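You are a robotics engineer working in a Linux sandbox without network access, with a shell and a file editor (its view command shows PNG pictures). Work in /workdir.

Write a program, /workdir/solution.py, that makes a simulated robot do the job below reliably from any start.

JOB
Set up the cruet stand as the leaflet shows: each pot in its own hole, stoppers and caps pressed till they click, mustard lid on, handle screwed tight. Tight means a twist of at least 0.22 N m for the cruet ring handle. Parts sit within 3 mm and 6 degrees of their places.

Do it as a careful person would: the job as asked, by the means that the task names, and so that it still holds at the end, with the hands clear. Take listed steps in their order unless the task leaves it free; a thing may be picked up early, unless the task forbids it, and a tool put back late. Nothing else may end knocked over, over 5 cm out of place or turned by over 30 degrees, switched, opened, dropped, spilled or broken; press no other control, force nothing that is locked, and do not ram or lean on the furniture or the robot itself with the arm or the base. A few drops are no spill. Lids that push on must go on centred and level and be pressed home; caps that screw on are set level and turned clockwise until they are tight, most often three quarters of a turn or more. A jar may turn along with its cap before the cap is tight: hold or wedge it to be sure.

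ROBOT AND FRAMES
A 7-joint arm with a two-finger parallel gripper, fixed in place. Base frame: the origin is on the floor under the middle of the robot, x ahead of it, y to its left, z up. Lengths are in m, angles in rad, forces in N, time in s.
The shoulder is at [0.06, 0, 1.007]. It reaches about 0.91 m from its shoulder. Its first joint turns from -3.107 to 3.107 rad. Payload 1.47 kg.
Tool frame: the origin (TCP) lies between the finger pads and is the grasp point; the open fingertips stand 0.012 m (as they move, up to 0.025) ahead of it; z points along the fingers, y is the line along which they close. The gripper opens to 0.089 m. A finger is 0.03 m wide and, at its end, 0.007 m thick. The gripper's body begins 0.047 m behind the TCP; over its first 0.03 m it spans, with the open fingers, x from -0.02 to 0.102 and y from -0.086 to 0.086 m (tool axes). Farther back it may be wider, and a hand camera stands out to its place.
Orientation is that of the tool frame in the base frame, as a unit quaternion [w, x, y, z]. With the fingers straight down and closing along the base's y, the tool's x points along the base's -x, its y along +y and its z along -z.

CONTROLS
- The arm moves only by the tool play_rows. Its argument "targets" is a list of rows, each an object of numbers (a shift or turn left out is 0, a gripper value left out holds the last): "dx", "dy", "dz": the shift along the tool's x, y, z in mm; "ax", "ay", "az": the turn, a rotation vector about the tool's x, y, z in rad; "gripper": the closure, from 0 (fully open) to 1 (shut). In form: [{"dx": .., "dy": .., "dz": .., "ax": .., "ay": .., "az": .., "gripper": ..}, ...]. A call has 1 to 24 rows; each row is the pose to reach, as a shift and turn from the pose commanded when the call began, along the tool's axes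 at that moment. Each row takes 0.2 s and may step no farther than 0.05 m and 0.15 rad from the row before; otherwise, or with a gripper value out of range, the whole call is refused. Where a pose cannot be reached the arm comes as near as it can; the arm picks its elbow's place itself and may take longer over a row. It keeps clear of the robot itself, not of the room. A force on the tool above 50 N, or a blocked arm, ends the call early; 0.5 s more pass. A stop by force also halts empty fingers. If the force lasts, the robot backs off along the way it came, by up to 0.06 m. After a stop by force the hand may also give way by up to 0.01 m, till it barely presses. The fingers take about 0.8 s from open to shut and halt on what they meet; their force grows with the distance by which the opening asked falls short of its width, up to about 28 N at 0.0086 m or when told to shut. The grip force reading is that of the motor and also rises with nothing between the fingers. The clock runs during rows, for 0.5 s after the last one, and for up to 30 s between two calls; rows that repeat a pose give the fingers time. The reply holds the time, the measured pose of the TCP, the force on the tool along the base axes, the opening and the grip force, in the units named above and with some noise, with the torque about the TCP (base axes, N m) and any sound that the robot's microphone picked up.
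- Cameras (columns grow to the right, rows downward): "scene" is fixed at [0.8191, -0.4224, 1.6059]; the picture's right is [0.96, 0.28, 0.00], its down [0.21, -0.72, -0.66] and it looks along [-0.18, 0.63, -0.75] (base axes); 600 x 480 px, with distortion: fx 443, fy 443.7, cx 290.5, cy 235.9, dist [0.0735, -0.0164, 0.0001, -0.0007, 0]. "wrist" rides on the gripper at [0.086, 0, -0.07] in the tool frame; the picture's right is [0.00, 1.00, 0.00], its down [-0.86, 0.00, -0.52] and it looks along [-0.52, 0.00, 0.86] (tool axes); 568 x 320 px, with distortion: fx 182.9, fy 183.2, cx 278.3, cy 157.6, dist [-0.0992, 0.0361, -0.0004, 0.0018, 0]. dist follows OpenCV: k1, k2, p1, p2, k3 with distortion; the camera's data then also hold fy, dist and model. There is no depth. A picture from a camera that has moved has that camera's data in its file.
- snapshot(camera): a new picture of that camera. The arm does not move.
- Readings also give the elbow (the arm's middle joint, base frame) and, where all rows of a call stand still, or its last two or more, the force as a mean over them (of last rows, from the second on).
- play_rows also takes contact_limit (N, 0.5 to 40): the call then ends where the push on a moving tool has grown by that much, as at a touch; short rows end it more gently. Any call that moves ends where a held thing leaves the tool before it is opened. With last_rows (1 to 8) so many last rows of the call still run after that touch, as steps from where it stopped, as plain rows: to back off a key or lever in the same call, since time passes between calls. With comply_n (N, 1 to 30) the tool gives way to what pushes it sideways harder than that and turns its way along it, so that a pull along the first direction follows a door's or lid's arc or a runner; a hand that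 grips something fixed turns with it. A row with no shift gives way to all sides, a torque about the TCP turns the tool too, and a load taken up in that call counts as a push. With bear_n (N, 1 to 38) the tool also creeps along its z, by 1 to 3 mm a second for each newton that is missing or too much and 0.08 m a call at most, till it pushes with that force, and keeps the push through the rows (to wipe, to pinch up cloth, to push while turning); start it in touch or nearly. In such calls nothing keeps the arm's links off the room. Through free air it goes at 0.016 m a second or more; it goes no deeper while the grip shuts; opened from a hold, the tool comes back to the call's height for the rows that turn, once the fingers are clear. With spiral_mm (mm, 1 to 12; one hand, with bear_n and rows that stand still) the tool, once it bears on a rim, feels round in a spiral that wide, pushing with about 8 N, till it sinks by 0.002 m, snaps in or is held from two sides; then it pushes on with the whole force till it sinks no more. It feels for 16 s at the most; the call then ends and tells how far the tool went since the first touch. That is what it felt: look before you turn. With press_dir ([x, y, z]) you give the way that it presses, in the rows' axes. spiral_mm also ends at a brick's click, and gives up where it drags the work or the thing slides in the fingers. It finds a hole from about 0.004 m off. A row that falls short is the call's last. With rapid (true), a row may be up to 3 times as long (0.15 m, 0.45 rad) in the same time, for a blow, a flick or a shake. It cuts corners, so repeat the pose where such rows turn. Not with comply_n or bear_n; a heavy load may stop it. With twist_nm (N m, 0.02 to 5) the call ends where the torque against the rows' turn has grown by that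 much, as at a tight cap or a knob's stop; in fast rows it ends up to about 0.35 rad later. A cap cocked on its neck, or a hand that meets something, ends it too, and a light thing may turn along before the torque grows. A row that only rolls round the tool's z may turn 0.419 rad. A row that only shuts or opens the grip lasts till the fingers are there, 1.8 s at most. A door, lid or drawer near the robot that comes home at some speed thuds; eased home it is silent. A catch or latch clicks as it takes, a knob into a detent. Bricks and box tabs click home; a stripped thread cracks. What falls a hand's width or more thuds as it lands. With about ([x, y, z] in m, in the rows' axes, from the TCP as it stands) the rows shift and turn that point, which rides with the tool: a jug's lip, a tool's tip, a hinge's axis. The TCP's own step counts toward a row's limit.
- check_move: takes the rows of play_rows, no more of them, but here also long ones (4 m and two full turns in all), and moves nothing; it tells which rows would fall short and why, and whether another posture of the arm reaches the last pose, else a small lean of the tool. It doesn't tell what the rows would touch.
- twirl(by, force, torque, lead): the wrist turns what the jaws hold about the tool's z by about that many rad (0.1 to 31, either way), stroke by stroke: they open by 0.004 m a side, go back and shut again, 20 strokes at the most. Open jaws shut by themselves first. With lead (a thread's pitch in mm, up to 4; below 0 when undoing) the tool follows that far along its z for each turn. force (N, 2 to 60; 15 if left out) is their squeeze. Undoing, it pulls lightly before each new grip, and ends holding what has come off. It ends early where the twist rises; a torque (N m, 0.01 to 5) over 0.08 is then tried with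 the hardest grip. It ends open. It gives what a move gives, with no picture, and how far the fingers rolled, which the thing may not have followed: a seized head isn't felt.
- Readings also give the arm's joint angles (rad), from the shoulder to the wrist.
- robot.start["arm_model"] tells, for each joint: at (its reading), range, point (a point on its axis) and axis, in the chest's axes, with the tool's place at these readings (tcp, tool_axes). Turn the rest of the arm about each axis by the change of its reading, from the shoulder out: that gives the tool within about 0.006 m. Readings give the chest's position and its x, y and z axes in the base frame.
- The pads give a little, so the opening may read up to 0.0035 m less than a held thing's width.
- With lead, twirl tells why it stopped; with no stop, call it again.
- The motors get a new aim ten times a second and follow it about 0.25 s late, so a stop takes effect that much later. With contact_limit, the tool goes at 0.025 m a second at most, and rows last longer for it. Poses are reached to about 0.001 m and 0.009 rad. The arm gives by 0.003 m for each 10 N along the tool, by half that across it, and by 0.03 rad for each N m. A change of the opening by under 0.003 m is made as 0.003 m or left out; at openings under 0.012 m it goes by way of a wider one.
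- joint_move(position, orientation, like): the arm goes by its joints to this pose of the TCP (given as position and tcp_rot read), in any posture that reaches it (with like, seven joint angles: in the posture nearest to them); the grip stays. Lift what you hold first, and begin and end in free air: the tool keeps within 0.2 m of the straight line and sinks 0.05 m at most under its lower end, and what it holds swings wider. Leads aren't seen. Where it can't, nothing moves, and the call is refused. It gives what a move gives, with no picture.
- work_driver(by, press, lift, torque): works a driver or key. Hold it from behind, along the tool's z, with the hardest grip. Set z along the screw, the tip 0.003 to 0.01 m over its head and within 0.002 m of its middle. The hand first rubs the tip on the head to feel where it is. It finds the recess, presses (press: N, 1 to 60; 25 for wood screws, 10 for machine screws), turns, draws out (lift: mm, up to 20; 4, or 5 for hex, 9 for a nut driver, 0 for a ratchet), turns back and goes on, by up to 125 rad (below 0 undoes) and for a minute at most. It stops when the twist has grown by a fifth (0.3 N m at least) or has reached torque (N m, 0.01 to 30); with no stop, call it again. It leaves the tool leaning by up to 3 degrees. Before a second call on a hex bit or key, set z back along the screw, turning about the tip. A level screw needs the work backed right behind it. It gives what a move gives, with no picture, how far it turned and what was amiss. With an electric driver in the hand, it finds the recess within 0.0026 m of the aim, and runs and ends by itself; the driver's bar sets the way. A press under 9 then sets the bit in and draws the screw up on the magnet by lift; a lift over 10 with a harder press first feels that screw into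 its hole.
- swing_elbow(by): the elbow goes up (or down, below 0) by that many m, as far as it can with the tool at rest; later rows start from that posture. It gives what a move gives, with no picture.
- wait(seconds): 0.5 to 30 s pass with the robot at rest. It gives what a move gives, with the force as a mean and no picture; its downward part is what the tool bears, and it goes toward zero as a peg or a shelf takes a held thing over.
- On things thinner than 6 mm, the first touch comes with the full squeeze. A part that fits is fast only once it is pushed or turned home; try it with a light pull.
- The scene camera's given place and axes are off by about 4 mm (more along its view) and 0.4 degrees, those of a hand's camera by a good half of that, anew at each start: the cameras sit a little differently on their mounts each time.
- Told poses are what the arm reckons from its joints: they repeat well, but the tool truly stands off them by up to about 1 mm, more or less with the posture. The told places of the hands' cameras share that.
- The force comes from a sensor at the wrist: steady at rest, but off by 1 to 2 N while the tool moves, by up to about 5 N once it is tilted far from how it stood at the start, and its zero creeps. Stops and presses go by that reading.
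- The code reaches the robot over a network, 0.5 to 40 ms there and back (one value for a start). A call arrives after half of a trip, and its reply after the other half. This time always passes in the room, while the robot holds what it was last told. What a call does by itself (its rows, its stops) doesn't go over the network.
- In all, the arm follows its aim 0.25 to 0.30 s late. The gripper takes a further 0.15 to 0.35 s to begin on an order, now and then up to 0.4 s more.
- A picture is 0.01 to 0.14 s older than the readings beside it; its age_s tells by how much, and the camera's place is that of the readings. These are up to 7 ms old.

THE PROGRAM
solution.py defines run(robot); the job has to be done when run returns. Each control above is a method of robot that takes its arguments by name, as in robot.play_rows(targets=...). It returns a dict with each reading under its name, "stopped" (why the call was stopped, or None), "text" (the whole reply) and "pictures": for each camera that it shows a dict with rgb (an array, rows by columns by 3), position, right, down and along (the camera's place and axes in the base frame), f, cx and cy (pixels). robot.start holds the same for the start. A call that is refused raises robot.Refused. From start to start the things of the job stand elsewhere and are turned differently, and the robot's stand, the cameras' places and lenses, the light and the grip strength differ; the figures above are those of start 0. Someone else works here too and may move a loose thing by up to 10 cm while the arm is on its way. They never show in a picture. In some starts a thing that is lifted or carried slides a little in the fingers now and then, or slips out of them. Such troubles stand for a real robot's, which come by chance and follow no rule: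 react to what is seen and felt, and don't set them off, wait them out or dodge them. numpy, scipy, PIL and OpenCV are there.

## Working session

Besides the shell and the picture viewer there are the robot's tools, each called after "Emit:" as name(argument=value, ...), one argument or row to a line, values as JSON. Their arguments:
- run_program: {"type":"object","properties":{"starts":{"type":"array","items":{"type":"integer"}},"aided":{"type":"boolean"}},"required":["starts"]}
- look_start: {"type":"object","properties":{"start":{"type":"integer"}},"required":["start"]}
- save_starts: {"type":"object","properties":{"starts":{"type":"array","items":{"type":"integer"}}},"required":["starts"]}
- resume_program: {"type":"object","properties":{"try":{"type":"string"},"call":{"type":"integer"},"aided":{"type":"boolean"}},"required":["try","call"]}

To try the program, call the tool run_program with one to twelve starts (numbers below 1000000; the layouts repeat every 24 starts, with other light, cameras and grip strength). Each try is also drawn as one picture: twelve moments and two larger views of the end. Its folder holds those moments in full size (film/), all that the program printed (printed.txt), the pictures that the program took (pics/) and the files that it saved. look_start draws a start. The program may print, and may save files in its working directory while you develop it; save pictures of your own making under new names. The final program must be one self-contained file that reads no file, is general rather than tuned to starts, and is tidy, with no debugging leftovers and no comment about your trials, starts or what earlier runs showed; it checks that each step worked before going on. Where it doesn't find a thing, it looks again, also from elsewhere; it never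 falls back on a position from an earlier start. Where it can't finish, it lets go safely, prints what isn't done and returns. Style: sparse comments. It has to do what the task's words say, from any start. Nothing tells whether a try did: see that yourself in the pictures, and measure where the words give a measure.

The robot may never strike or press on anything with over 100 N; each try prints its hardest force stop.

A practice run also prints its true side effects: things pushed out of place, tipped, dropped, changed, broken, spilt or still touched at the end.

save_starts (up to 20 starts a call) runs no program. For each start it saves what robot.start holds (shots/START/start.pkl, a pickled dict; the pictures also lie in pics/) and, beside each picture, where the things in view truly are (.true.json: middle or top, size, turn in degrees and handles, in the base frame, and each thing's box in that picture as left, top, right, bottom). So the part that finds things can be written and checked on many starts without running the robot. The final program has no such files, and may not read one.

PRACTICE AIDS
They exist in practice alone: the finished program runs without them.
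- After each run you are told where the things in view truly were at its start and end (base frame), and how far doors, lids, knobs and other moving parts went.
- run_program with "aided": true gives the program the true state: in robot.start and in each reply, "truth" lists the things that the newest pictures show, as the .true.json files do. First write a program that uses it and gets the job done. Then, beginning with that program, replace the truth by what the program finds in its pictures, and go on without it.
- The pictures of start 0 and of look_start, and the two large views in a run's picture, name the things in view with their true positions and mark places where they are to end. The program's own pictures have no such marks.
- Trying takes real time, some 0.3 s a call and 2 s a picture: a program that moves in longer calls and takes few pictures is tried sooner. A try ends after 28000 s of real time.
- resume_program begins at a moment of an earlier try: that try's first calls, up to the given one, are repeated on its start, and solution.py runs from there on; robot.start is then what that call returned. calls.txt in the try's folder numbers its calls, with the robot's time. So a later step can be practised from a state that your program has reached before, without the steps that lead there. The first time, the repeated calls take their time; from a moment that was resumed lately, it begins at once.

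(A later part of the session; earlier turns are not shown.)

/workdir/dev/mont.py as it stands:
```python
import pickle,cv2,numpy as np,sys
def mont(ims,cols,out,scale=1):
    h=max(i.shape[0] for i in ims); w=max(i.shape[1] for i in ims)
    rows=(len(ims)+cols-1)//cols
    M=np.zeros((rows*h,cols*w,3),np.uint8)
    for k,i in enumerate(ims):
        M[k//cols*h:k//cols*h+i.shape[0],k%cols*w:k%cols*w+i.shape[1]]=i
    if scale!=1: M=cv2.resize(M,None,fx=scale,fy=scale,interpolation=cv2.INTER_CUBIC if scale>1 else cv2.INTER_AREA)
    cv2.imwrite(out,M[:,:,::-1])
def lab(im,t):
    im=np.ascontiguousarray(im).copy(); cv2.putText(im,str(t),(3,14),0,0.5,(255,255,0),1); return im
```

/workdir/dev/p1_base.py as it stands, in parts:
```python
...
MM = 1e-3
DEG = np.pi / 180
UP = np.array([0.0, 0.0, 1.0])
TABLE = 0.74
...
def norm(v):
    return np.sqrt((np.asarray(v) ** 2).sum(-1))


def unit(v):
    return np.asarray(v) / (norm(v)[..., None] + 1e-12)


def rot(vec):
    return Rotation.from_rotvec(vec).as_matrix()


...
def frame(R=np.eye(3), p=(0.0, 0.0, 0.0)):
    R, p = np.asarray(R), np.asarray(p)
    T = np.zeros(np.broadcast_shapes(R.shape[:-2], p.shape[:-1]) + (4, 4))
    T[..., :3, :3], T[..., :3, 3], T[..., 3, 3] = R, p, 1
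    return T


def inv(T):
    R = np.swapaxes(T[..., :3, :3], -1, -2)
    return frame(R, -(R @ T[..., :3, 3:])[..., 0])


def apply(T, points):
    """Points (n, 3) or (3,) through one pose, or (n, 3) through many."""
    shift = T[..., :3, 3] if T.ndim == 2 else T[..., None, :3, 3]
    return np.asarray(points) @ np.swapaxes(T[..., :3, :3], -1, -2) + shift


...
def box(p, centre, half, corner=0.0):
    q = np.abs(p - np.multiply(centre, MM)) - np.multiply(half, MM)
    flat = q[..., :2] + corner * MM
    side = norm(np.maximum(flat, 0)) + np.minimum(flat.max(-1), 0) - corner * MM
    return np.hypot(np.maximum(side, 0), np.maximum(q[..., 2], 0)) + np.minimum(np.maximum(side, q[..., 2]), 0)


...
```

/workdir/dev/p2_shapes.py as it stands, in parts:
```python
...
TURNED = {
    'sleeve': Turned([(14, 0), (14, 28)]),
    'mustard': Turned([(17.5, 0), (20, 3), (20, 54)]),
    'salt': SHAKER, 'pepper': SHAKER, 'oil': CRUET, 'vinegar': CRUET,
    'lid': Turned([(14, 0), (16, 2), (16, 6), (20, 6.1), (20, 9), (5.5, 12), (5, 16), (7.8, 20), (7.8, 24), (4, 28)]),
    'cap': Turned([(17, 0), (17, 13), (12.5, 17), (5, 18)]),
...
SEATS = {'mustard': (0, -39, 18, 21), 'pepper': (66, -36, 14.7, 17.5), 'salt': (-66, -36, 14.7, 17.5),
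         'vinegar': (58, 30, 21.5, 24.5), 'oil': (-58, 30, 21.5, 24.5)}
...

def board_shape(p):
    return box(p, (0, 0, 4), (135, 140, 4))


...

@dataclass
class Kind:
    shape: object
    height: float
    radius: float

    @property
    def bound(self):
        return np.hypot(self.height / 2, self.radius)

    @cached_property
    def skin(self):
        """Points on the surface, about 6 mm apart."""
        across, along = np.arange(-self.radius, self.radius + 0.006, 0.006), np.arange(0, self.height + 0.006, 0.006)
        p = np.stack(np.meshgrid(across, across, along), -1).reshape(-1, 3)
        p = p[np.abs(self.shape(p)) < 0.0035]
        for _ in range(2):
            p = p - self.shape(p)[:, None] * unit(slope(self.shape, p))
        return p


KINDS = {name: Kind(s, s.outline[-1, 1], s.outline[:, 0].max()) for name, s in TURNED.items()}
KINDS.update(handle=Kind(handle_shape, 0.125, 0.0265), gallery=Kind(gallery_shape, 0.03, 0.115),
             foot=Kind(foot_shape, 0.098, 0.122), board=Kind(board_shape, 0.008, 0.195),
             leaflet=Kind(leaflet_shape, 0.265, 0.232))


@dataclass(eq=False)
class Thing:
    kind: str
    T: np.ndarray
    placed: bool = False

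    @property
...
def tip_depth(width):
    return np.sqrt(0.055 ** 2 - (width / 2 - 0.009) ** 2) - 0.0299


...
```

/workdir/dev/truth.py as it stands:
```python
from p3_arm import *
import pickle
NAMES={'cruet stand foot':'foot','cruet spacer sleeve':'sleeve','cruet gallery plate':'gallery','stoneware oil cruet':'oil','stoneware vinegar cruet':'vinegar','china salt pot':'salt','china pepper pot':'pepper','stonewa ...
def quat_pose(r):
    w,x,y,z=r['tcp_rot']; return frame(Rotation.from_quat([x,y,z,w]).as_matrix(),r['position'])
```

View /workdir/view/a.png

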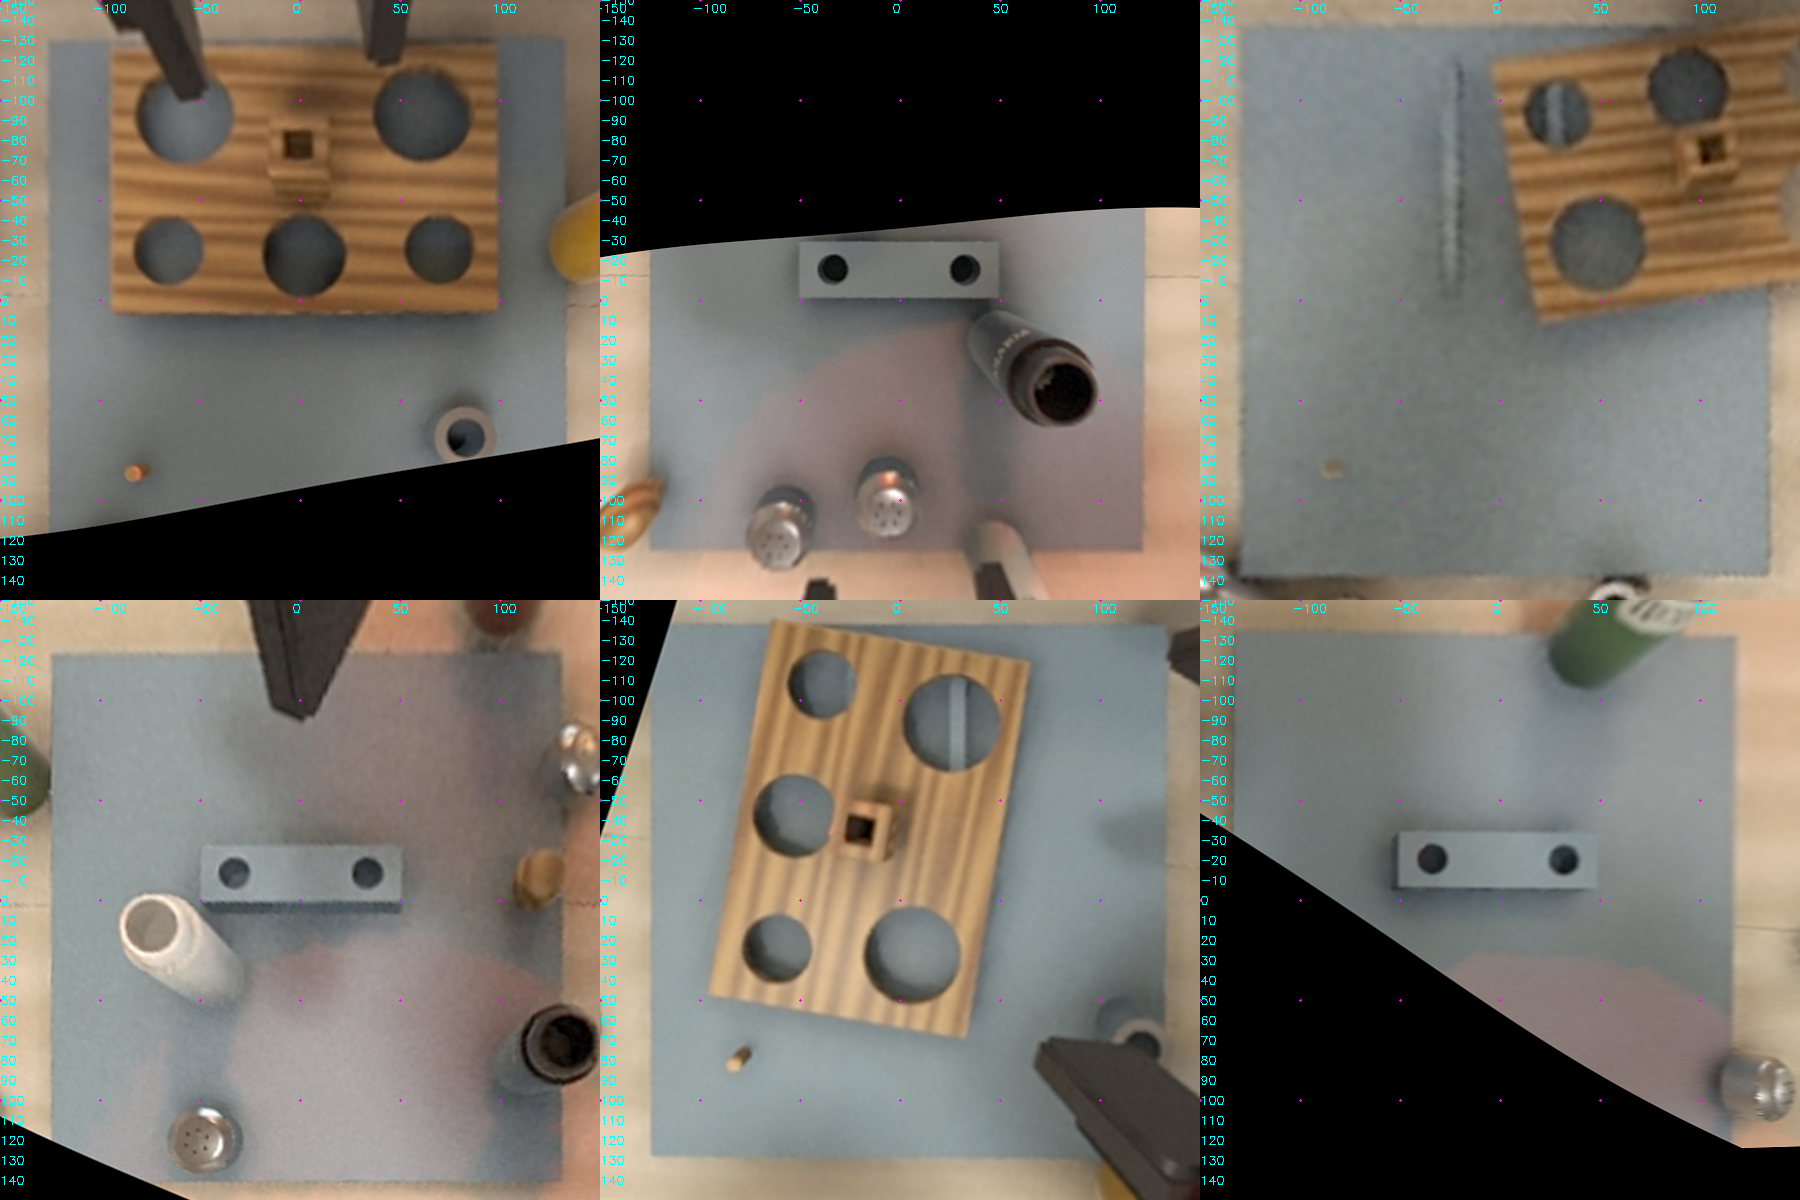

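View /workdir/view/b.png

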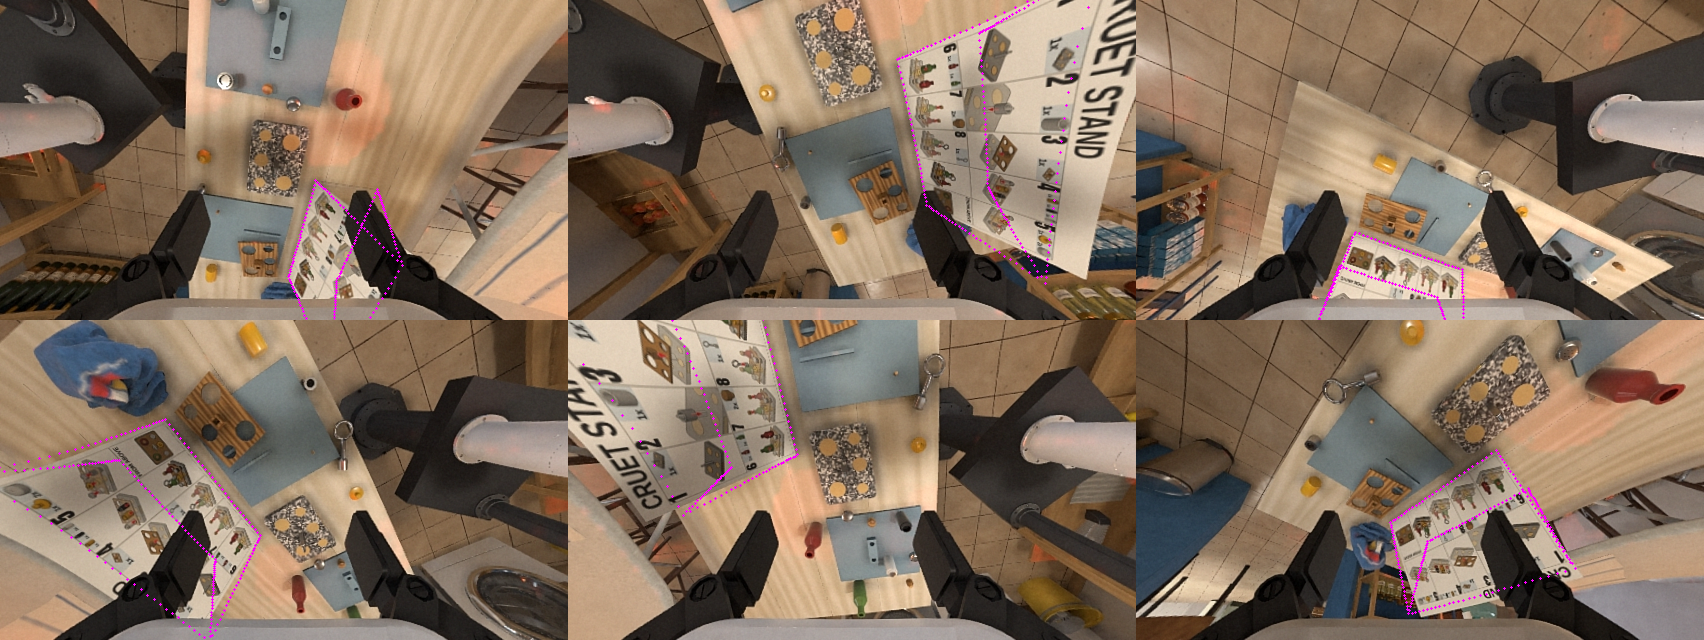

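```bash
cd /workdir/dev; python3 - <<'E'
import pickle
S=pickle.load(open('../runs/012_start262/shots.pkl','rb')); print({k:v[0]['size'] for k,v in S[-1]['seen'].items()})
s=open('p2_shapes.py').read()
a=s.index("def board_shape"); b=s.index("@dataclass\nclass Kind")
s=s[:a]+'''def rack_shape(p):
    return np.minimum(box(p, (0, 0, 4), (130, 140, 4)), box(p, (0, 15, 11), (50, 14, 11)))


def rails_shape(p):
    rails = box(np.concatenate([np.abs(p[..., :1]), p[..., 1:]], -1), (28, 60, 8), (3.5, 60, 8))
    return np.minimum(np.minimum(box(p, (0, 0, 4), (135, 140, 4)), rails), box(p, (-85, -85, 10), (4, 4, 10), 4))


def leaflet_shape(p):
    return box((p - [0, 0, 0.1325]) @ rot([54.2 * DEG, 0, 0]), (0, 0, 0), (210, 162, 2))


'''+s[b:]
s=s.replace("""    radius: float

""","""    radius: float
    marks: tuple = ()  # mouths, pads and fixtures as discs: x, y, z, radius (mm), and the way they face

""")
s=s.replace("""KINDS = {name: Kind(s, s.outline[-1, 1], s.outline[:, 0].max()) for name, s in TURNED.items()}
""","""MOUTHS = {'sleeve': [(0, 0, 28, 9, 1), (0, 0, 0, 9, -1)], 'mustard': [(0, 0, 54, 17, 1)], 'cap': [(0, 0, 0, 14, -1)],
          'salt': [(0, 0, 64, 10.3, 1)], 'pepper': [(0, 0, 64, 10.3, 1)],
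          'oil': [(0, 0, 114, 7.3, 1)], 'vinegar': [(0, 0, 114, 7.3, 1)]}
KINDS = {name: Kind(s, s.outline[-1, 1], s.outline[:, 0].max(), MOUTHS.get(name, ())) for name, s in TURNED.items()}
""")
a=s.index("KINDS.update("); b=s.index("@dataclass(eq=False)")
s=s[:a]+'''KINDS.update(
    handle=Kind(handle_shape, 0.125, 0.0265), gallery=Kind(gallery_shape, 0.03, 0.115),
    foot=Kind(foot_shape, 0.098, 0.122, [(x, y, 22, pad, 1) for x, y, pad, _ in SEATS.values()]),
    rack=Kind(rack_shape, 0.022, 0.192, [(x, 15, 22, 14, 1) for x in (-36, -12, 12, 36)]),
    rails=Kind(rails_shape, 0.02, 0.195, [(-85, -85, 17, 5, 1)] + [(x, y, 15, 4, 1) for x in (-28, 28) for y in range(4, 120, 8)]),
    leaflet=Kind(leaflet_shape, 0.265, 0.232))
CLASSES = ('board', 'leaflet', 'foot', 'gallery', 'sleeve', 'mustard', 'lid', 'salt', 'pepper', 'cap', 'oil', 'vinegar',
           'stopper', 'handle', 'mark')


'''+s[b:]
open('p2_shapes.py','w').write(s)
E
sed -i "s/'gboard'/'rails'/; s/'pboard'/'rack'/" truth.py
cat > p4_view.py <<'E'
from p3_arm import *  # DEV


# ---------------------------------------------------------------- pictures

ROWS = 272  # below this row the wrist camera sees only the palm


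def fold(x):
    h, w, c = x.shape
    return x.reshape(h // 2, 2, w // 2, 2, c).transpose(0, 2, 1, 3, 4).reshape(h // 2, w // 2, 4 * c)


def unfold(x):
    h, w, c = x.shape
    return x.reshape(h, w, 2, 2, c // 4).transpose(0, 2, 1, 3, 4).reshape(2 * h, 2 * w, c // 4)


class Segmenter:
    """A small U-Net that gives, for each pixel, the share that each class covers."""

    def __init__(self, weights=None):
        if weights is None:
            stored = np.load(io.BytesIO(base64.b85decode(WEIGHTS)))
            weights = [(stored[f'w{i}'] * stored[f's{i}'], stored[f'b{i}']) for i in range(len(stored) // 3)]
        self.weights = weights

    def __call__(self, rgb):
        layers = iter(self.weights)

        def mix(x):
            w, b = next(layers)
            return x @ w + b

        def conv(x):
            (w, b), (rows, cols, _), padded = next(layers), x.shape, np.pad(x, ((1, 1), (1, 1), (0, 0)))
            return np.maximum(b + sum(padded[i:i + rows, j:j + cols] @ w[i, j] for i in range(3) for j in range(3)), 0)

        cols = rgb.shape[1]
        x = np.pad(rgb, ((0, 0), (0, -cols % 16), (0, 0)), 'edge').astype(np.float32)
        x = conv(conv(fold(np.sqrt(x) / 3 - 3.3)))
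        skips = []
        for _ in range(3):
            skips.append(x)
            x = mix(fold(x))
            x = x + conv(conv(x))
        while skips:
            x = unfold(mix(x)) + skips.pop()
            x = x + conv(x)
        x = unfold(mix(conv(x)))[:, :cols]
        shares = np.exp(x[..., :-1] - x[..., :-1].max(-1, keepdims=True))
        shares = np.dstack([shares[..., 1:] / shares.sum(-1, keepdims=True), 0.5 + 0.5 * np.tanh(x[..., -1] / 2)])
        return dict(zip(CLASSES, np.ascontiguousarray(np.moveaxis(np.round(255 * shares).astype(np.uint8), -1, 0))))


class View:
    """A wrist picture, segmented, with the camera's place."""

    def __init__(self, picture, maps, tool, width, mount):
        self.told = frame(np.array([picture['right'], picture['down'], picture['along']]).T, picture['position'])
        self.lens = np.array([[picture['f'], 0, picture['cx']], [0, picture['fy'], picture['cy']], [0, 0, 1]])
        self.dist, self.size = np.array(picture['dist'], float), (ROWS, picture['rgb'].shape[1])
        self.maps, self.tool, self.width, self.mount = maps, tool, width, mount

    @property
    def T(self):
        return self.told @ self.mount

    def project(self, points):
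        """Pixels of the points, and which of them lie in the picture."""
        p = apply(inv(self.T), points)
        z = np.maximum(p[..., 2], 0.4 * norm(p))
        x, y = p[..., 0] / z, p[..., 1] / z
        (k1, k2, p1, p2, k3), r2 = self.dist, x * x + y * y
        scale = 1 + r2 * (k1 + r2 * (k2 + r2 * k3)) + 2 * (p1 * y + p2 * x)
        uv = np.stack([x * scale + p2 * r2, y * scale + p1 * r2], -1) * self.lens.diagonal()[:2] + self.lens[:2, 2]
        return uv, (z == p[..., 2]) & (uv >= 0).all(-1) & (uv <= np.array(self.size[::-1]) - 1).all(-1)

    def rays(self, uv):
        """Directions of the pixels in the camera's frame."""
        if not len(uv):
            return np.zeros((0, 3))
        xy = cv2.undistortPointsIter(uv[:, None].astype(float), self.lens, self.dist, None, None, (1, 20, 0))[:, 0]
        return unit(np.c_[xy, np.ones(len(xy))])

    @cached_property
    def open(self):
        """The pixels that the fingers leave free."""
        mask = np.ones(self.size, np.uint8)
        w, t = self.width / 2 / MM, tip_depth(self.width) / MM
        slabs = (((16, w - 0.5, w + 8, t + 1), (16, w - 0.5, w + 8, t - 39)),
                 ((12, w + 6, w + 15, t - 5), (12, w + 4, w + 18, t - 36)),
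                 ((17, w + 1, w + 21, t - 35), (17, w + 1, w + 25, t - 55)),
                 ((17, w + 6, w + 26, t - 46), (17, 30, max(w + 40, 62), -58)),
                 ((17, w + 1, w + 16, t - 44), (17, 8, 32, -55)))
        for slab, side in itertools.product(slabs, (-1, 1)):
            corners = [(s * x, side * y, z) for x, y0, y1, z in slab for s in (-1, 1) for y in (y0, y1)]
            uv = self.project(apply(self.tool, np.array(corners) * MM))[0]
            cv2.fillConvexPoly(mask, cv2.convexHull(np.round(uv).astype(np.int32)), 0)
        return cv2.erode(mask, np.ones((3, 3))).astype(bool)

    def share(self, name, uv, inside=True):
        """The class's share at the pixels, and which of them can be seen."""
        u, v = np.moveaxis(np.clip(np.round(uv).astype(int), 0, np.array(self.size[::-1]) - 1), -1, 0)
        return self.maps[name][v, u] / 255, inside & self.open[v, u]

    def outline(self, name):
        """Points on the class's borders, to a fraction of a pixel, and how sharp the border is there."""
        m = self.maps[name].astype(np.float32) / 255 - 0.5
        points, sharpness = [], []
        for step in ((0, 1), (1, 0)):
            a, b = m[:m.shape[0] - step[0], :m.shape[1] - step[1]], m[step[0]:, step[1]:]
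            v, u = np.nonzero((a * b < 0) & self.open[step[0]:, step[1]:])
            a, b = a[v, u], b[v, u]
            points.append(np.c_[u, v] + (a / (a - b))[:, None] * step[::-1])
            sharpness.append(np.abs(a - b))
        return np.vstack(points), np.concatenate(sharpness)
E
cat > t1.py <<'E'
from truth import *
from p4_view import *
from mont import *
S=pickle.load(open('../runs/012_start262/shots.pkl','rb')); ims=[];done=set()
for s in S:
    w=round(s['width'],2)
    if w in done or s['tag'] in('survey','leaflet'): continue
    done.add(w); v=View(s,None,s['T'],s['width'],np.eye(4)); im=(255*(s['rgb']/255.)**.6).astype(np.uint8)
    m=v.open.astype(np.uint8); e=cv2.dilate(m,np.ones((3,3)))!=m; im[:ROWS][e]=(0,255,0); ims.append(lab(im[120:,60:500],w))
mont(ims[:6],2,'../view/a.png',1.8)
E
python3 t1.py
```

```text
{'foot': [0.2, 0.14, 0.098], 'sleeve': [0.028, 0.028, 0.028], 'gallery': [0.188, 0.129, 0.03], 'oil': [0.047, 0.047, 0.114], 'vinegar': [0.047, 0.047, 0.114], 'salt': [0.033, 0.033, 0.064], 'pepper': [0.033, 0.033, 0.064], 'mustard': [0.04, 0.04, 0.054], 'lid': [0.04, 0.04, 0.028], 'stopper': [0.024, 0.024, 0.028], 'cap': [0.034, 0.034, 0.018], 'handle': [0.053, 0.025, 0.125], 'pboard': [0.27, 0.28, 0.022], 'leaflet': [0.42, 0.193, 0.265], 'gboard': [0.27, 0.28, 0.02]}
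```

View /workdir/view/a.png

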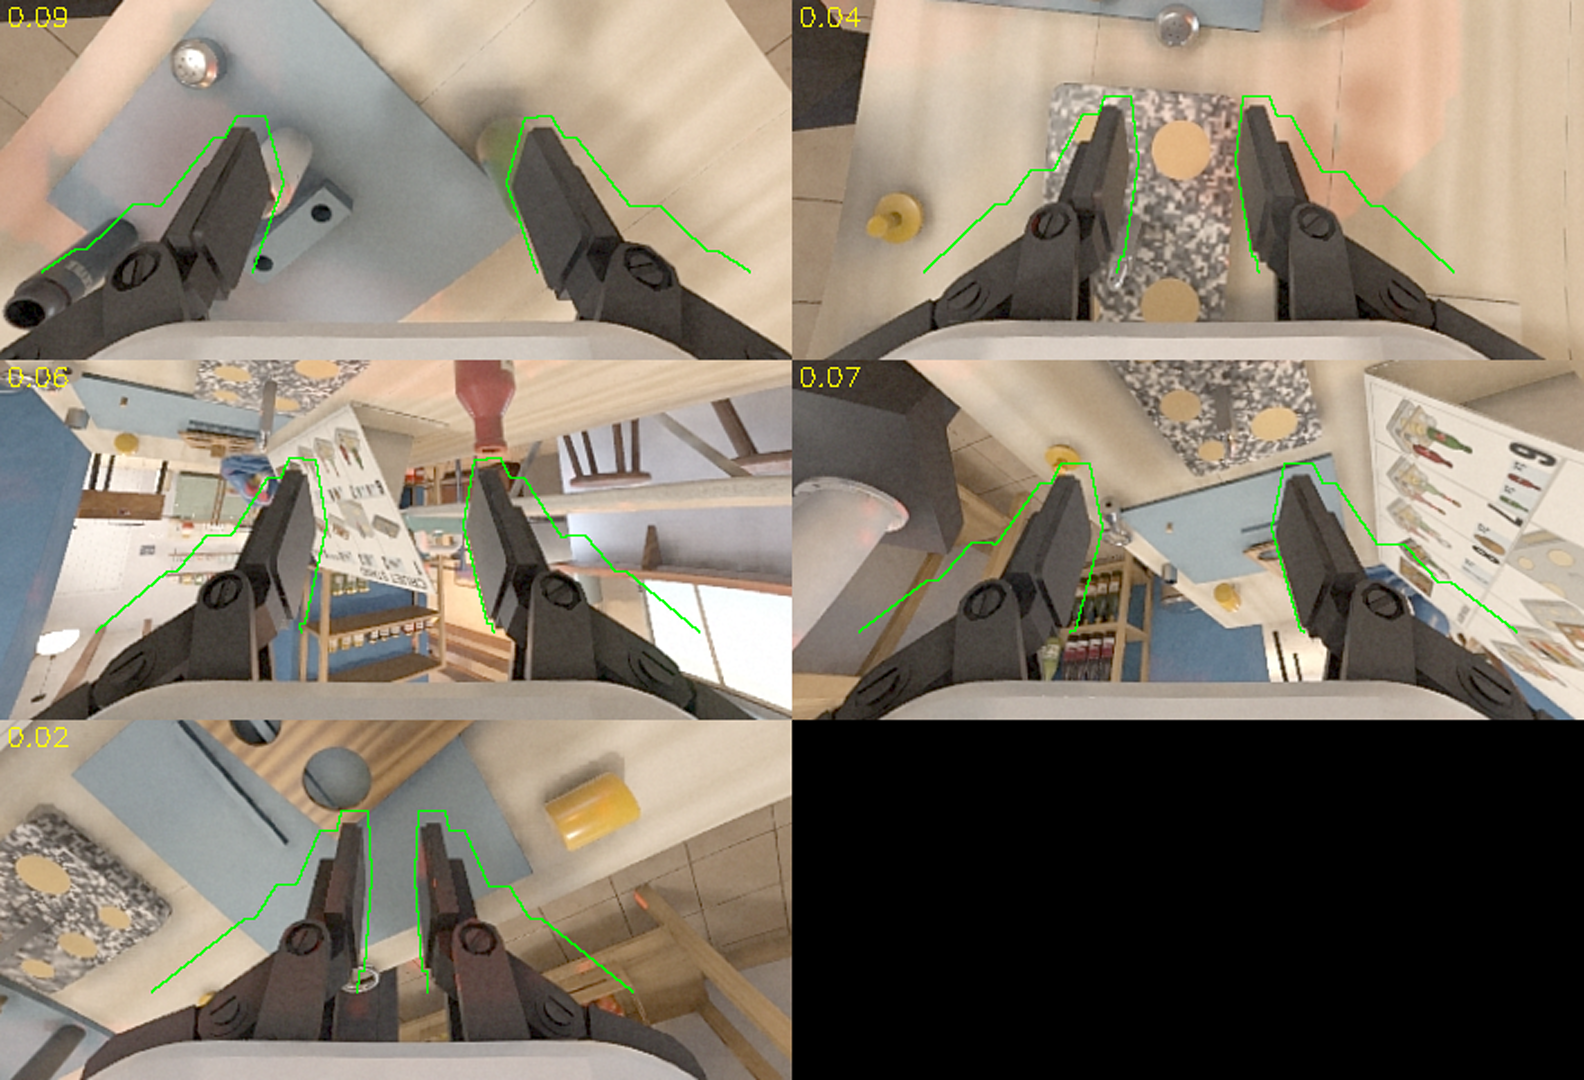

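```bash
cd /workdir/dev; python3 - <<'E'
s=open('p4_view.py').read()
s=s.replace("ROWS = 272","ROWS = 288")
s=s.replace("""        slabs = (((16, w - 0.5, w + 8, t + 1), (16, w - 0.5, w + 8, t - 39)),
                 ((12, w + 6, w + 15, t - 5), (12, w + 4, w + 18, t - 36)),
                 ((17, w + 1, w + 21, t - 35), (17, w + 1, w + 25, t - 55)),
                 ((17, w + 6, w + 26, t - 46), (17, 30, max(w + 40, 62), -58)),
                 ((17, w + 1, w + 16, t - 44), (17, 8, 32, -55)))
""","""        slabs = (((15.5, w, w + 7.5, t + 0.5), (15.5, w, w + 7.5, t - 39)),
                 ((11, w + 6, w + 14, t - 7), (11, w + 4, w + 16, t - 38)),
                 ((14, w + 2, w + 19, t - 38), (14, w + 2, w + 23, t - 55)),
                 ((13, w + 6, w + 25, t - 48), (13, 30, max(w + 38, 62), -58)),
                 ((14, w + 2, w + 16, t - 44), (14, 8, 32, -55)))
""")
open('p4_view.py','w').write(s)
s=open('p2_shapes.py').read()
s=s.replace("(130, 140, 4)","(135, 140, 4)")
open('p2_shapes.py','w').write(s)
E
cat > label.py <<'E'
"""Renders 3x labels: id (0 other, 1.. CLASSES), +32 mark, 255 ignore"""
from truth import *
from p4_view import *
ID={c:i+1 for i,c in enumerate(CLASSES[:-1])}; ID['rack']=ID['rails']=ID['board']
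_rays={}
def all_rays(v):
    key=(round(v.lens[0,0],2),round(v.lens[0,2],2),round(v.dist[0],4))
    if key not in _rays:
        if len(_rays)>1: _rays.clear()
        uv=np.stack(np.meshgrid(np.arange(-1,569),np.arange(-1,ROWS+1)),-1).reshape(-1,2)
        r=v.rays(uv).reshape(ROWS+2,570,3).astype('f')
        _rays[key]=unit(cv2.resize(r,None,fx=3,fy=3,interpolation=cv2.INTER_LINEAR)[3:-3,3:-3]).astype('f')
    return _rays[key]
def trace(th,o,d,grow=0):
    K=KINDS[th.kind]; Ti=inv(th.T); o=apply(Ti,o); c=np.array([0,0,K.height/2])-o
    cw=Ti[:3,:3].T@c; b=d@cw.astype('f'); disc=b*b-c@c+(K.bound+grow+0.002)**2
    idx=np.nonzero((disc>0)&(b+np.sqrt(np.maximum(disc,0))>0))[0]
    out=np.full(len(d),np.inf); mark=np.zeros(len(d),bool)
    if not len(idx): return out,mark
    dl=d[idx]@Ti[:3,:3].T; s=np.sqrt(disc[idx]); t=np.maximum(b[idx]-s,0.01); far=b[idx]+s
    with np.errstate(all='ignore'):
        z0=(-grow-.001-o[2])/dl[:,2]; z1=(K.height+grow+.001-o[2])/dl[:,2]
    t=np.maximum(t,np.minimum(z0,z1)); far=np.minimum(far,np.maximum(z0,z1))
    act=np.nonzero(t<far)[0]; hit=np.zeros(len(t),bool)
    for k in range(120):
        if not len(act): break
        e=K.shape(o+dl[act]*t[act,None])-grow
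        h=e<1e-5; hit[act[h]]=True; t[act]+=np.where(h,0,e+(3e-5 if k<20 else 3e-4))
        act=act[~h&(t[act]<far[act])]
    out[idx[hit]]=t[hit]; p=o+dl[hit]*t[hit,None]
    if th.kind in('rack','rails'): m=p[:,2]>0.0085
    else:
        m=np.zeros(len(p),bool)
        for x,y,z,r,f in K.marks: m|=(np.hypot(p[:,0]-x*MM,p[:,1]-y*MM)<r*MM)&(np.abs(p[:,2]-z*MM)<0.0004)
    mark[idx[hit]]=m
    return out,mark
def shade(things,o,d):
    best=np.full(len(d),np.inf); ids=np.zeros(len(d),np.uint8)
    for th,grow in things:
        t,m=trace(th,o,d,grow); w=t<best; best[w]=t[w]
        ids[w]=255 if grow else ID[th.kind]+32*m[w]
    return ids
def render(v,things,rgb):
    """things: (Thing, grow); grow>0 marks an ignored hull"""
    R=all_rays(v); T=v.T; Rm=T[:3,:3].T.astype('f'); o=T[:3,3]
    ids=shade(things,o,R[1::3,1::3].reshape(-1,3)@Rm).reshape(ROWS,568)
    k=np.ones((3,3),np.uint8); edge=cv2.dilate(ids,k)!=cv2.erode(ids,k)
    big=np.repeat(np.repeat(ids,3,0),3,1); e3=np.repeat(np.repeat(edge,3,0),3,1)
    big[e3]=shade(things,o,R[e3]@Rm)
    g=rgb[:ROWS].max(2); dark=g<0.33*np.percentile(g,90)
    hand=~v.open; other=hand&cv2.erode(dark.astype(np.uint8),k).astype(bool)&(((ids&31)<=ID['leaflet'])|(cv2.erode(hand.astype(np.uint8),np.ones((13,13)))>0)&((ids&31)!=ID['pepper'])&(ids!=255))
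    big[np.repeat(np.repeat(hand,3,0),3,1)]=255; big[np.repeat(np.repeat(other,3,0),3,1)]=0
    return big
PAL=np.zeros((256,3),np.uint8); PAL[1:15]=[(60,90,160),(200,200,200),(120,120,120),(170,110,50),(0,255,255),(255,220,0),(255,140,0),(255,255,255),(130,0,200),(255,0,255),(0,200,0),(255,0,0),(255,170,170),(0,120,255)]; PAL[33:47]=PAL[1:15]//2+[0,100,0]; PAL[255]=(40,0,0)
def overlay(rgb,big):
    im=cv2.resize(rgb[:ROWS],None,fx=3,fy=3,interpolation=cv2.INTER_CUBIC); k=np.ones((2,2),np.uint8)
    e=cv2.dilate(big,k)!=cv2.erode(big,k); im[e]=(0,255,0); im[big==255]=im[big==255]*.7+np.array([60,0,0]); return im
KINDS['blob']=Kind(lambda p:norm(p),0,0.0)
def truth_thing(k,t):
    """(Thing, exact?) from a truth record"""
    k={'gboard':'rails','pboard':'rack'}.get(k,k); c=np.array(t['centre'],float); R=rot(UP*t['yaw']*DEG); ok=True
    if k=='handle': R=R@rot([t['tilt']*DEG,0,0]); ok=abs(t['foot_top_z'][1]-t['foot_top_z'][0]-0.025-0.125*abs(R[2,2]))<0.004 and t['tilt']>60 or t['tilt']==0
    elif t['tilt']>=179: R=R@rot([np.pi,0,0])
    elif t['tilt']>1: ok=False
    if k in('foot','rack','rails','leaflet'): c[2]=TABLE+KINDS[k].height/2
    return Thing(k,frame(R,c-R[:,2]*KINDS[k].height/2)),ok
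E
cat > mk1.py <<'E'
from label import *
import glob,sys,time
os.makedirs('../data',exist_ok=True)
for r in sorted(glob.glob('../runs/011_start[371]*')+glob.glob('../runs/012_start*'))[int(sys.argv[1])::2]:
    S=pickle.load(open(r+'/shots.pkl','rb')); last=S[-1]['seen']; name=r.split('/')[-1]; t0=time.time()
    for i,s in enumerate(S):
        seen=dict(S[8]['seen'] if i<8 else s['seen']); things=[]
        for k in('gboard','pboard','leaflet'):
            if k in last: seen[k]=last[k]
        for k,v in seen.items():
            for t in v:
                th,ok=truth_thing(k,t)
                things.append((th,0) if ok else (Thing('blob',frame(p=t['centre'])),KINDS[k].bound+0.003))
        if 'leaflet' not in seen:
            c=np.array(seen['gboard'][0]['centre'])+[.17,.225,0]; things.append((Thing('leaflet',frame(rot(-UP*45*DEG),[c[0],c[1],TABLE])),0.04))
        assert 'pboard' in seen
        v=View(s,None,s['T'],s['width'],np.eye(4)); big=render(v,things,s['rgb'])
        cv2.imwrite(f'../data/{name}_{i:03d}.png',s['rgb'][:ROWS]); cv2.imwrite(f'../data/{name}_{i:03d}.lab.png',big)
    print(name,len(S),'leaflet' in last,round(time.time()-t0),flush=True)
E
cat > train.py <<'E'
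import os,sys
os.environ['OPENBLAS_NUM_THREADS']='1'; os.environ['OMP_NUM_THREADS']='1'
import numpy as np,cv2,glob,pickle,time,multiprocessing as mp
from scipy.linalg.blas import sgemm
cv2.setNumThreads(0)
NC=15; CH=(24,32,48,48); CROP=96; F=np.float32
def shapes():
    L=[(3,3,12,CH[0]),(3,3,CH[0],CH[0])]
    for a,b in zip(CH,CH[1:]): L+=[(4*a,b),(3,3,b,b),(3,3,b,b)]
    for a,b in list(zip(CH,CH[1:]))[::-1]: L+=[(b,4*a),(3,3,a,a)]
    return L+[(3,3,CH[0],CH[0]),(CH[0],4*(NC+1))]
def views(flat):
    out=[];i=0
    for s in shapes():
        n=int(np.prod(s)); out.append((flat[i:i+n].reshape(s),flat[i+n:i+n+s[-1]])); i+=n+s[-1]
    return out
NP=sum(int(np.prod(s))+s[-1] for s in shapes())
def fold(x):
    n,h,w,c=x.shape; return x.reshape(n,h//2,2,w//2,2,c).transpose(0,1,3,2,4,5).reshape(n,h//2,w//2,4*c)
def unfold(x):
    n,h,w,c=x.shape; return x.reshape(n,h,w,2,2,c//4).transpose(0,1,3,2,4,5).reshape(n,2*h,2*w,c//4)
def padflat(x):
    n,h,w,c=x.shape; m=w+2; P=np.zeros((n*(h+1)*(w+1)+2*m,c),F); P[m:-m].reshape(n,h+1,w+1,c)[:,:h,:w]=x; return P
def shiftconv(P,W,shape,flip=False):
    n,h,w,_=shape; m=w+2; M=len(P)-2*m; out=np.empty((M,W.shape[2 if flip else 3]),F)
    for k in range(9):
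        i,j=divmod(k,3); o=((i-1)*(w+1)+j-1)*(-1 if flip else 1)+m
        sgemm(1.0,W[i,j].T,P[o:o+M].T,beta=float(k>0),c=out.T,overwrite_c=1,trans_a=flip)
    return out.reshape(n,h+1,w+1,-1)[:,:h,:w]
class Tape:
    def __init__(s,W,G): s.W,s.G,s.i,s.saved=W,G,0,[]
    def conv(s,x):
        w,b=s.W[s.i]; s.i+=1; P=padflat(x); y=shiftconv(P,w,x.shape)+b; np.maximum(y,0,out=y); s.saved.append((P,y)); return y
    def mix(s,x):
        w,b=s.W[s.i]; s.i+=1; s.saved.append(x); y=x.reshape(-1,x.shape[-1])@w; y+=b; return y.reshape(x.shape[:3]+(-1,))
    def bconv(s,g,need=True):
        s.i-=1; w,b=s.W[s.i]; gw,gb=s.G[s.i]; P,y=s.saved.pop(); D=padflat(g*(y>0)); wd=g.shape[2]; m=wd+2; M=len(P)-2*m; d=D[m:-m]
        gb+=np.ones(M,F)@d
        for k in range(9):
            i,j=divmod(k,3); o=(i-1)*(wd+1)+j-1+m; gw[i,j]+=P[o:o+M].T@d
        if need: return shiftconv(D,w,g.shape,True)
    def bmix(s,g):
        s.i-=1; w,b=s.W[s.i]; gw,gb=s.G[s.i]; x=s.saved.pop(); d=g.reshape(-1,g.shape[-1]); gw+=x.reshape(len(d),-1).T@d; gb+=np.ones(len(d),F)@d
        return (d@w.T).reshape(x.shape)
def step(W,G,x,lab,wt):
    """lab: (n,h/2,w/2,4,9) sub-pixel ids, wt: (n,h/2,w/2,4)"""
    t=Tape(W,G); x=t.conv(t.conv(fold(x))); sk=[]
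    for _ in range(3): sk.append(x); x=t.mix(fold(x)); x=x+t.conv(t.conv(x))
    while sk: x=unfold(t.mix(x))+sk.pop(); x=x+t.conv(x)
    y=t.mix(t.conv(x)); shp=y.shape; y=np.ascontiguousarray(y.reshape(-1,NC+1).T); lab=lab.reshape(-1,9); wt=wt.ravel(); N=len(wt)
    z=y[:NC]; z-=z.max(0); np.maximum(z,-40,out=z); np.exp(z,out=z); z/=z.sum(0); y[NC]=0.5+0.5*np.tanh(y[NC]/2)
    ar=np.arange(N); c=np.minimum(lab[:,4]&31,NC-1); loss=float(wt@-np.log(z[c,ar]+1e-7))
    mixed=np.nonzero((lab!=lab[:,4:5]).any(1)&(wt>0))[0]; pure=np.ones(N,F); pure[mixed]=0
    z[c,ar]-=pure; y[NC]-=pure*(lab[:,4]>=32)
    for k in range(9): l=lab[mixed,k]; z[l&31,mixed]-=1/9; y[NC,mixed]-=(l>=32)/9
    sq=float((y[:,mixed]**2).sum()); y*=wt; y[np.abs(y)<1e-9]=0
    g=t.bconv(t.bmix(np.ascontiguousarray(y.T).reshape(shp)))
    for _ in range(3): g=g+t.bconv(g); sk.append(g); g=t.bmix(fold(g))
    for _ in range(3): g=g+t.bconv(t.bconv(g)); g=unfold(t.bmix(g))+sk.pop()
    t.bconv(t.bconv(g),False)
    return np.array([loss,wt.sum(),sq,len(mixed)])
PICK=np.array([0,.3,.3,1.2,1.2,1.5,1,1.2,1.2,1.2,1.6,.9,.9,1.6,1.8])
def crops(files,rng,per=6):
    while True:
        f=files[rng.integers(len(files))]; im=cv2.imread(f); big=cv2.imread(f[:-4]+'.lab.png',0); ids=big[1::3,1::3]; H,Wd=ids.shape
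        cls=np.where(ids==255,0,ids&31).astype(np.uint8); cnt=np.bincount(cls.ravel(),minlength=NC); pr=PICK*np.minimum(1,cnt/150)*(1+(cnt>900)*.6)+1e-6
        for _ in range(per):
            if rng.random()<.75 and pr.max()>.01:
                v,u=np.nonzero(cls==rng.choice(NC,p=pr/pr.sum()))
                if not len(v): continue
                k=rng.integers(len(v)); cu,cv=u[k]+rng.uniform(-22,22),v[k]+rng.uniform(-22,22)
            else: cu,cv=rng.uniform(0,Wd),rng.uniform(0,H)
            if rng.random()<.35:
                sc=np.exp(rng.uniform(-.5,.25)); a=rng.uniform(0,6.3); M=sc*np.array([[np.cos(a),-np.sin(a)],[np.sin(a),np.cos(a)]]); o=np.array([cu,cv])-M@[47.5,47.5]
                x=cv2.warpAffine(im,np.c_[M,o],(CROP,CROP),flags=cv2.INTER_CUBIC|cv2.WARP_INVERSE_MAP,borderMode=cv2.BORDER_REFLECT)
                l=cv2.warpAffine(big,np.c_[M,3*o+1-M@[1,1]],(3*CROP,3*CROP),flags=cv2.INTER_NEAREST|cv2.WARP_INVERSE_MAP,borderValue=255)
            else:
                u0,v0=int(np.clip(cu-48,0,Wd-CROP)),int(np.clip(cv-48,0,H-CROP)); x=im[v0:v0+CROP,u0:u0+CROP]; l=big[3*v0:3*(v0+CROP),3*u0:3*(u0+CROP)]
                if rng.random()<.5: x,l=x[:,::-1],l[:,::-1]
                if rng.random()<.6: k=rng.integers(4); x,l=np.rot90(x,k),np.rot90(l,k)
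            x=np.ascontiguousarray(x).astype(F); l=np.ascontiguousarray(l)
            if rng.random()<.35: x=cv2.GaussianBlur(x,(0,0),rng.uniform(.3,.9))
            elif rng.random()<.15: x=np.maximum(x+(x-cv2.GaussianBlur(x,(0,0),1))*rng.uniform(0,.8),0)
            sat=np.exp(rng.normal(0,.12)); M=np.diag(np.exp(rng.normal(0,.05,3)+rng.normal(0,.035)*np.array([1,0,-1])+rng.normal(0,.17)))@(sat*np.eye(3)+(1-sat)/3)
            x=np.maximum(cv2.transform(x,M),0)
            if rng.random()<.25: x*=np.exp(cv2.resize((rng.normal(0,.15,(3,3,1))+rng.normal(0,.06,(3,3,1))*[1,0,-.7]).astype(F),(CROP,CROP),interpolation=cv2.INTER_CUBIC))
            x=128*(x/128)**F(np.exp(rng.normal(0,.09)))
            if rng.random()<.5: x+=rng.standard_normal((CROP,CROP,3 if rng.random()<.5 else 1),F)*F(rng.uniform(0,4))
            x=np.sqrt(np.clip(x,0,255))/3-F(3.3)
            c=np.ascontiguousarray(l[1::3,1::3]); ign=cv2.dilate(l,np.ones((3,3),np.uint8))[1::3,1::3]==255
            p=np.where((c==255)|((c&31)<3),0,c).astype(np.uint8); k=np.ones((5,5),np.uint8); near=cv2.dilate(p,k)!=cv2.erode(p,k)
            wt=np.where(ign,0,np.where(near,4,np.where((p&31)>4,2,1))).astype(F)
            yield x,fold(l.reshape(CROP,3,CROP,3).transpose(0,2,1,3).reshape(1,CROP,CROP,9))[0],fold(wt[None,...,None])[0]
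def work(me,nw,files,flat,grads,bar,steps,lr0,out):
    rng=np.random.default_rng(int(time.time())+me); src=crops(files,rng); buf=[next(src) for _ in range(300)]
    W=views(flat); G=views(grads[me]); m=np.zeros(NP,F); v=np.zeros(NP,F); st=0; t0=time.time(); decay=np.zeros(NP,F)
    for w,b in views(decay): w[:]=0.03
    for it in range(1,steps+1):
        grads[me]=0
        for _ in range(8//nw):
            B=[]
            for _ in range(2): k=rng.integers(len(buf)); B.append(buf[k]); buf[k]=next(src)
            st=st+step(W,G,*map(np.stack,zip(*B)))
        bar.wait(); g=grads.sum(0)/F(16*CROP*CROP); bar.wait()
        n=np.sqrt(g@g); ref=n if it==1 else .98*ref+.02*min(n,3*ref); g*=F(min(1,2*ref/n))
        m+=F(.1)*(g-m); v+=F(.01)*(g*g-v); lr=lr0*min(1,it/200)*min(1,(1.005-it/steps)/.6)
        flat-=F(lr)*((m/F(1-.9**it))/(np.sqrt(v/F(1-.99**it))+F(1e-8))+decay*flat)
        if me==0 and (it%500==0 or it==steps):
            print(it,'loss %.4f edge %.4f'%(st[0]/st[1],st[2]/st[3]),'%.0fs'%(time.time()-t0),flush=True); st=0
            pickle.dump([(w.copy(),b.copy()) for w,b in W],open(out+'.tmp','wb')); os.replace(out+'.tmp',out)
if __name__=='__main__':
    out,steps,lr0,nw=sys.argv[1],int(sys.argv[2]),float(sys.argv[3]),int(sys.argv[4]); rng=np.random.default_rng(0)
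    flat=np.zeros(NP,F)
    for k,(w,b) in enumerate(views(flat)): w[:]=rng.normal(0,np.sqrt((1.3 if w.ndim==4 else .6)/np.prod(w.shape[:-1])),w.shape)
    if len(sys.argv)>5:
        for (w,b),(w0,b0) in zip(views(flat),pickle.load(open(sys.argv[5],'rb'))): w[:]=w0; b[:]=b0
    files=[f for f in glob.glob('/workdir/data/*.png') if not f.endswith('.lab.png') and os.path.exists(f[:-4]+'.lab.png')]; print(NP,'params',len(files),'pictures',flush=True)
    grads=np.frombuffer(mp.RawArray('f',nw*NP),F).reshape(nw,NP); bar=mp.Barrier(nw)
    P=[mp.Process(target=work,args=(i,nw,files,flat,grads,bar,steps,lr0,out)) for i in range(nw)]
    [p.start() for p in P]; [p.join() for p in P]
E
export OPENBLAS_NUM_THREADS=1; (timeout 560 python3 mk1.py 0 & timeout 560 python3 mk1.py 1; wait) 2>&1 | tail -20
```

```text
011_start15 67 True 21
011_start3 65 True 24
011_start7 67 True 22
012_start240 67 True 25
012_start242 67 True 24
012_start248 66 True 24
012_start249 65 True 23
012_start252 65 True 21
012_start254 66 True 23
012_start256 67 True 22
012_start257 68 True 23
012_start258 66 True 24
012_start259 67 True 23
012_start261 65 True 21
012_start262 67 True 20
```

```bash
cd /workdir/dev; mkdir -p ../nets; nohup python3 train.py ../nets/n1.pkl 6000 2.5e-3 2 > ../nets/n1.log 2>&1 &
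cd /workdir/dev; cat > t1.py <<'E'
from label import *
from mont import *
import glob
f=sorted(glob.glob('../data/*.lab.png'))[20::170]
mont([overlay(cv2.imread(x[:-8]+'.png'),cv2.imread(x,0)) for x in f],2,'../view/a.png',0.52)
E
python3 t1.py; sleep 45; cat ../nets/n1.log
```

```text
188912 params 995 pictures
```

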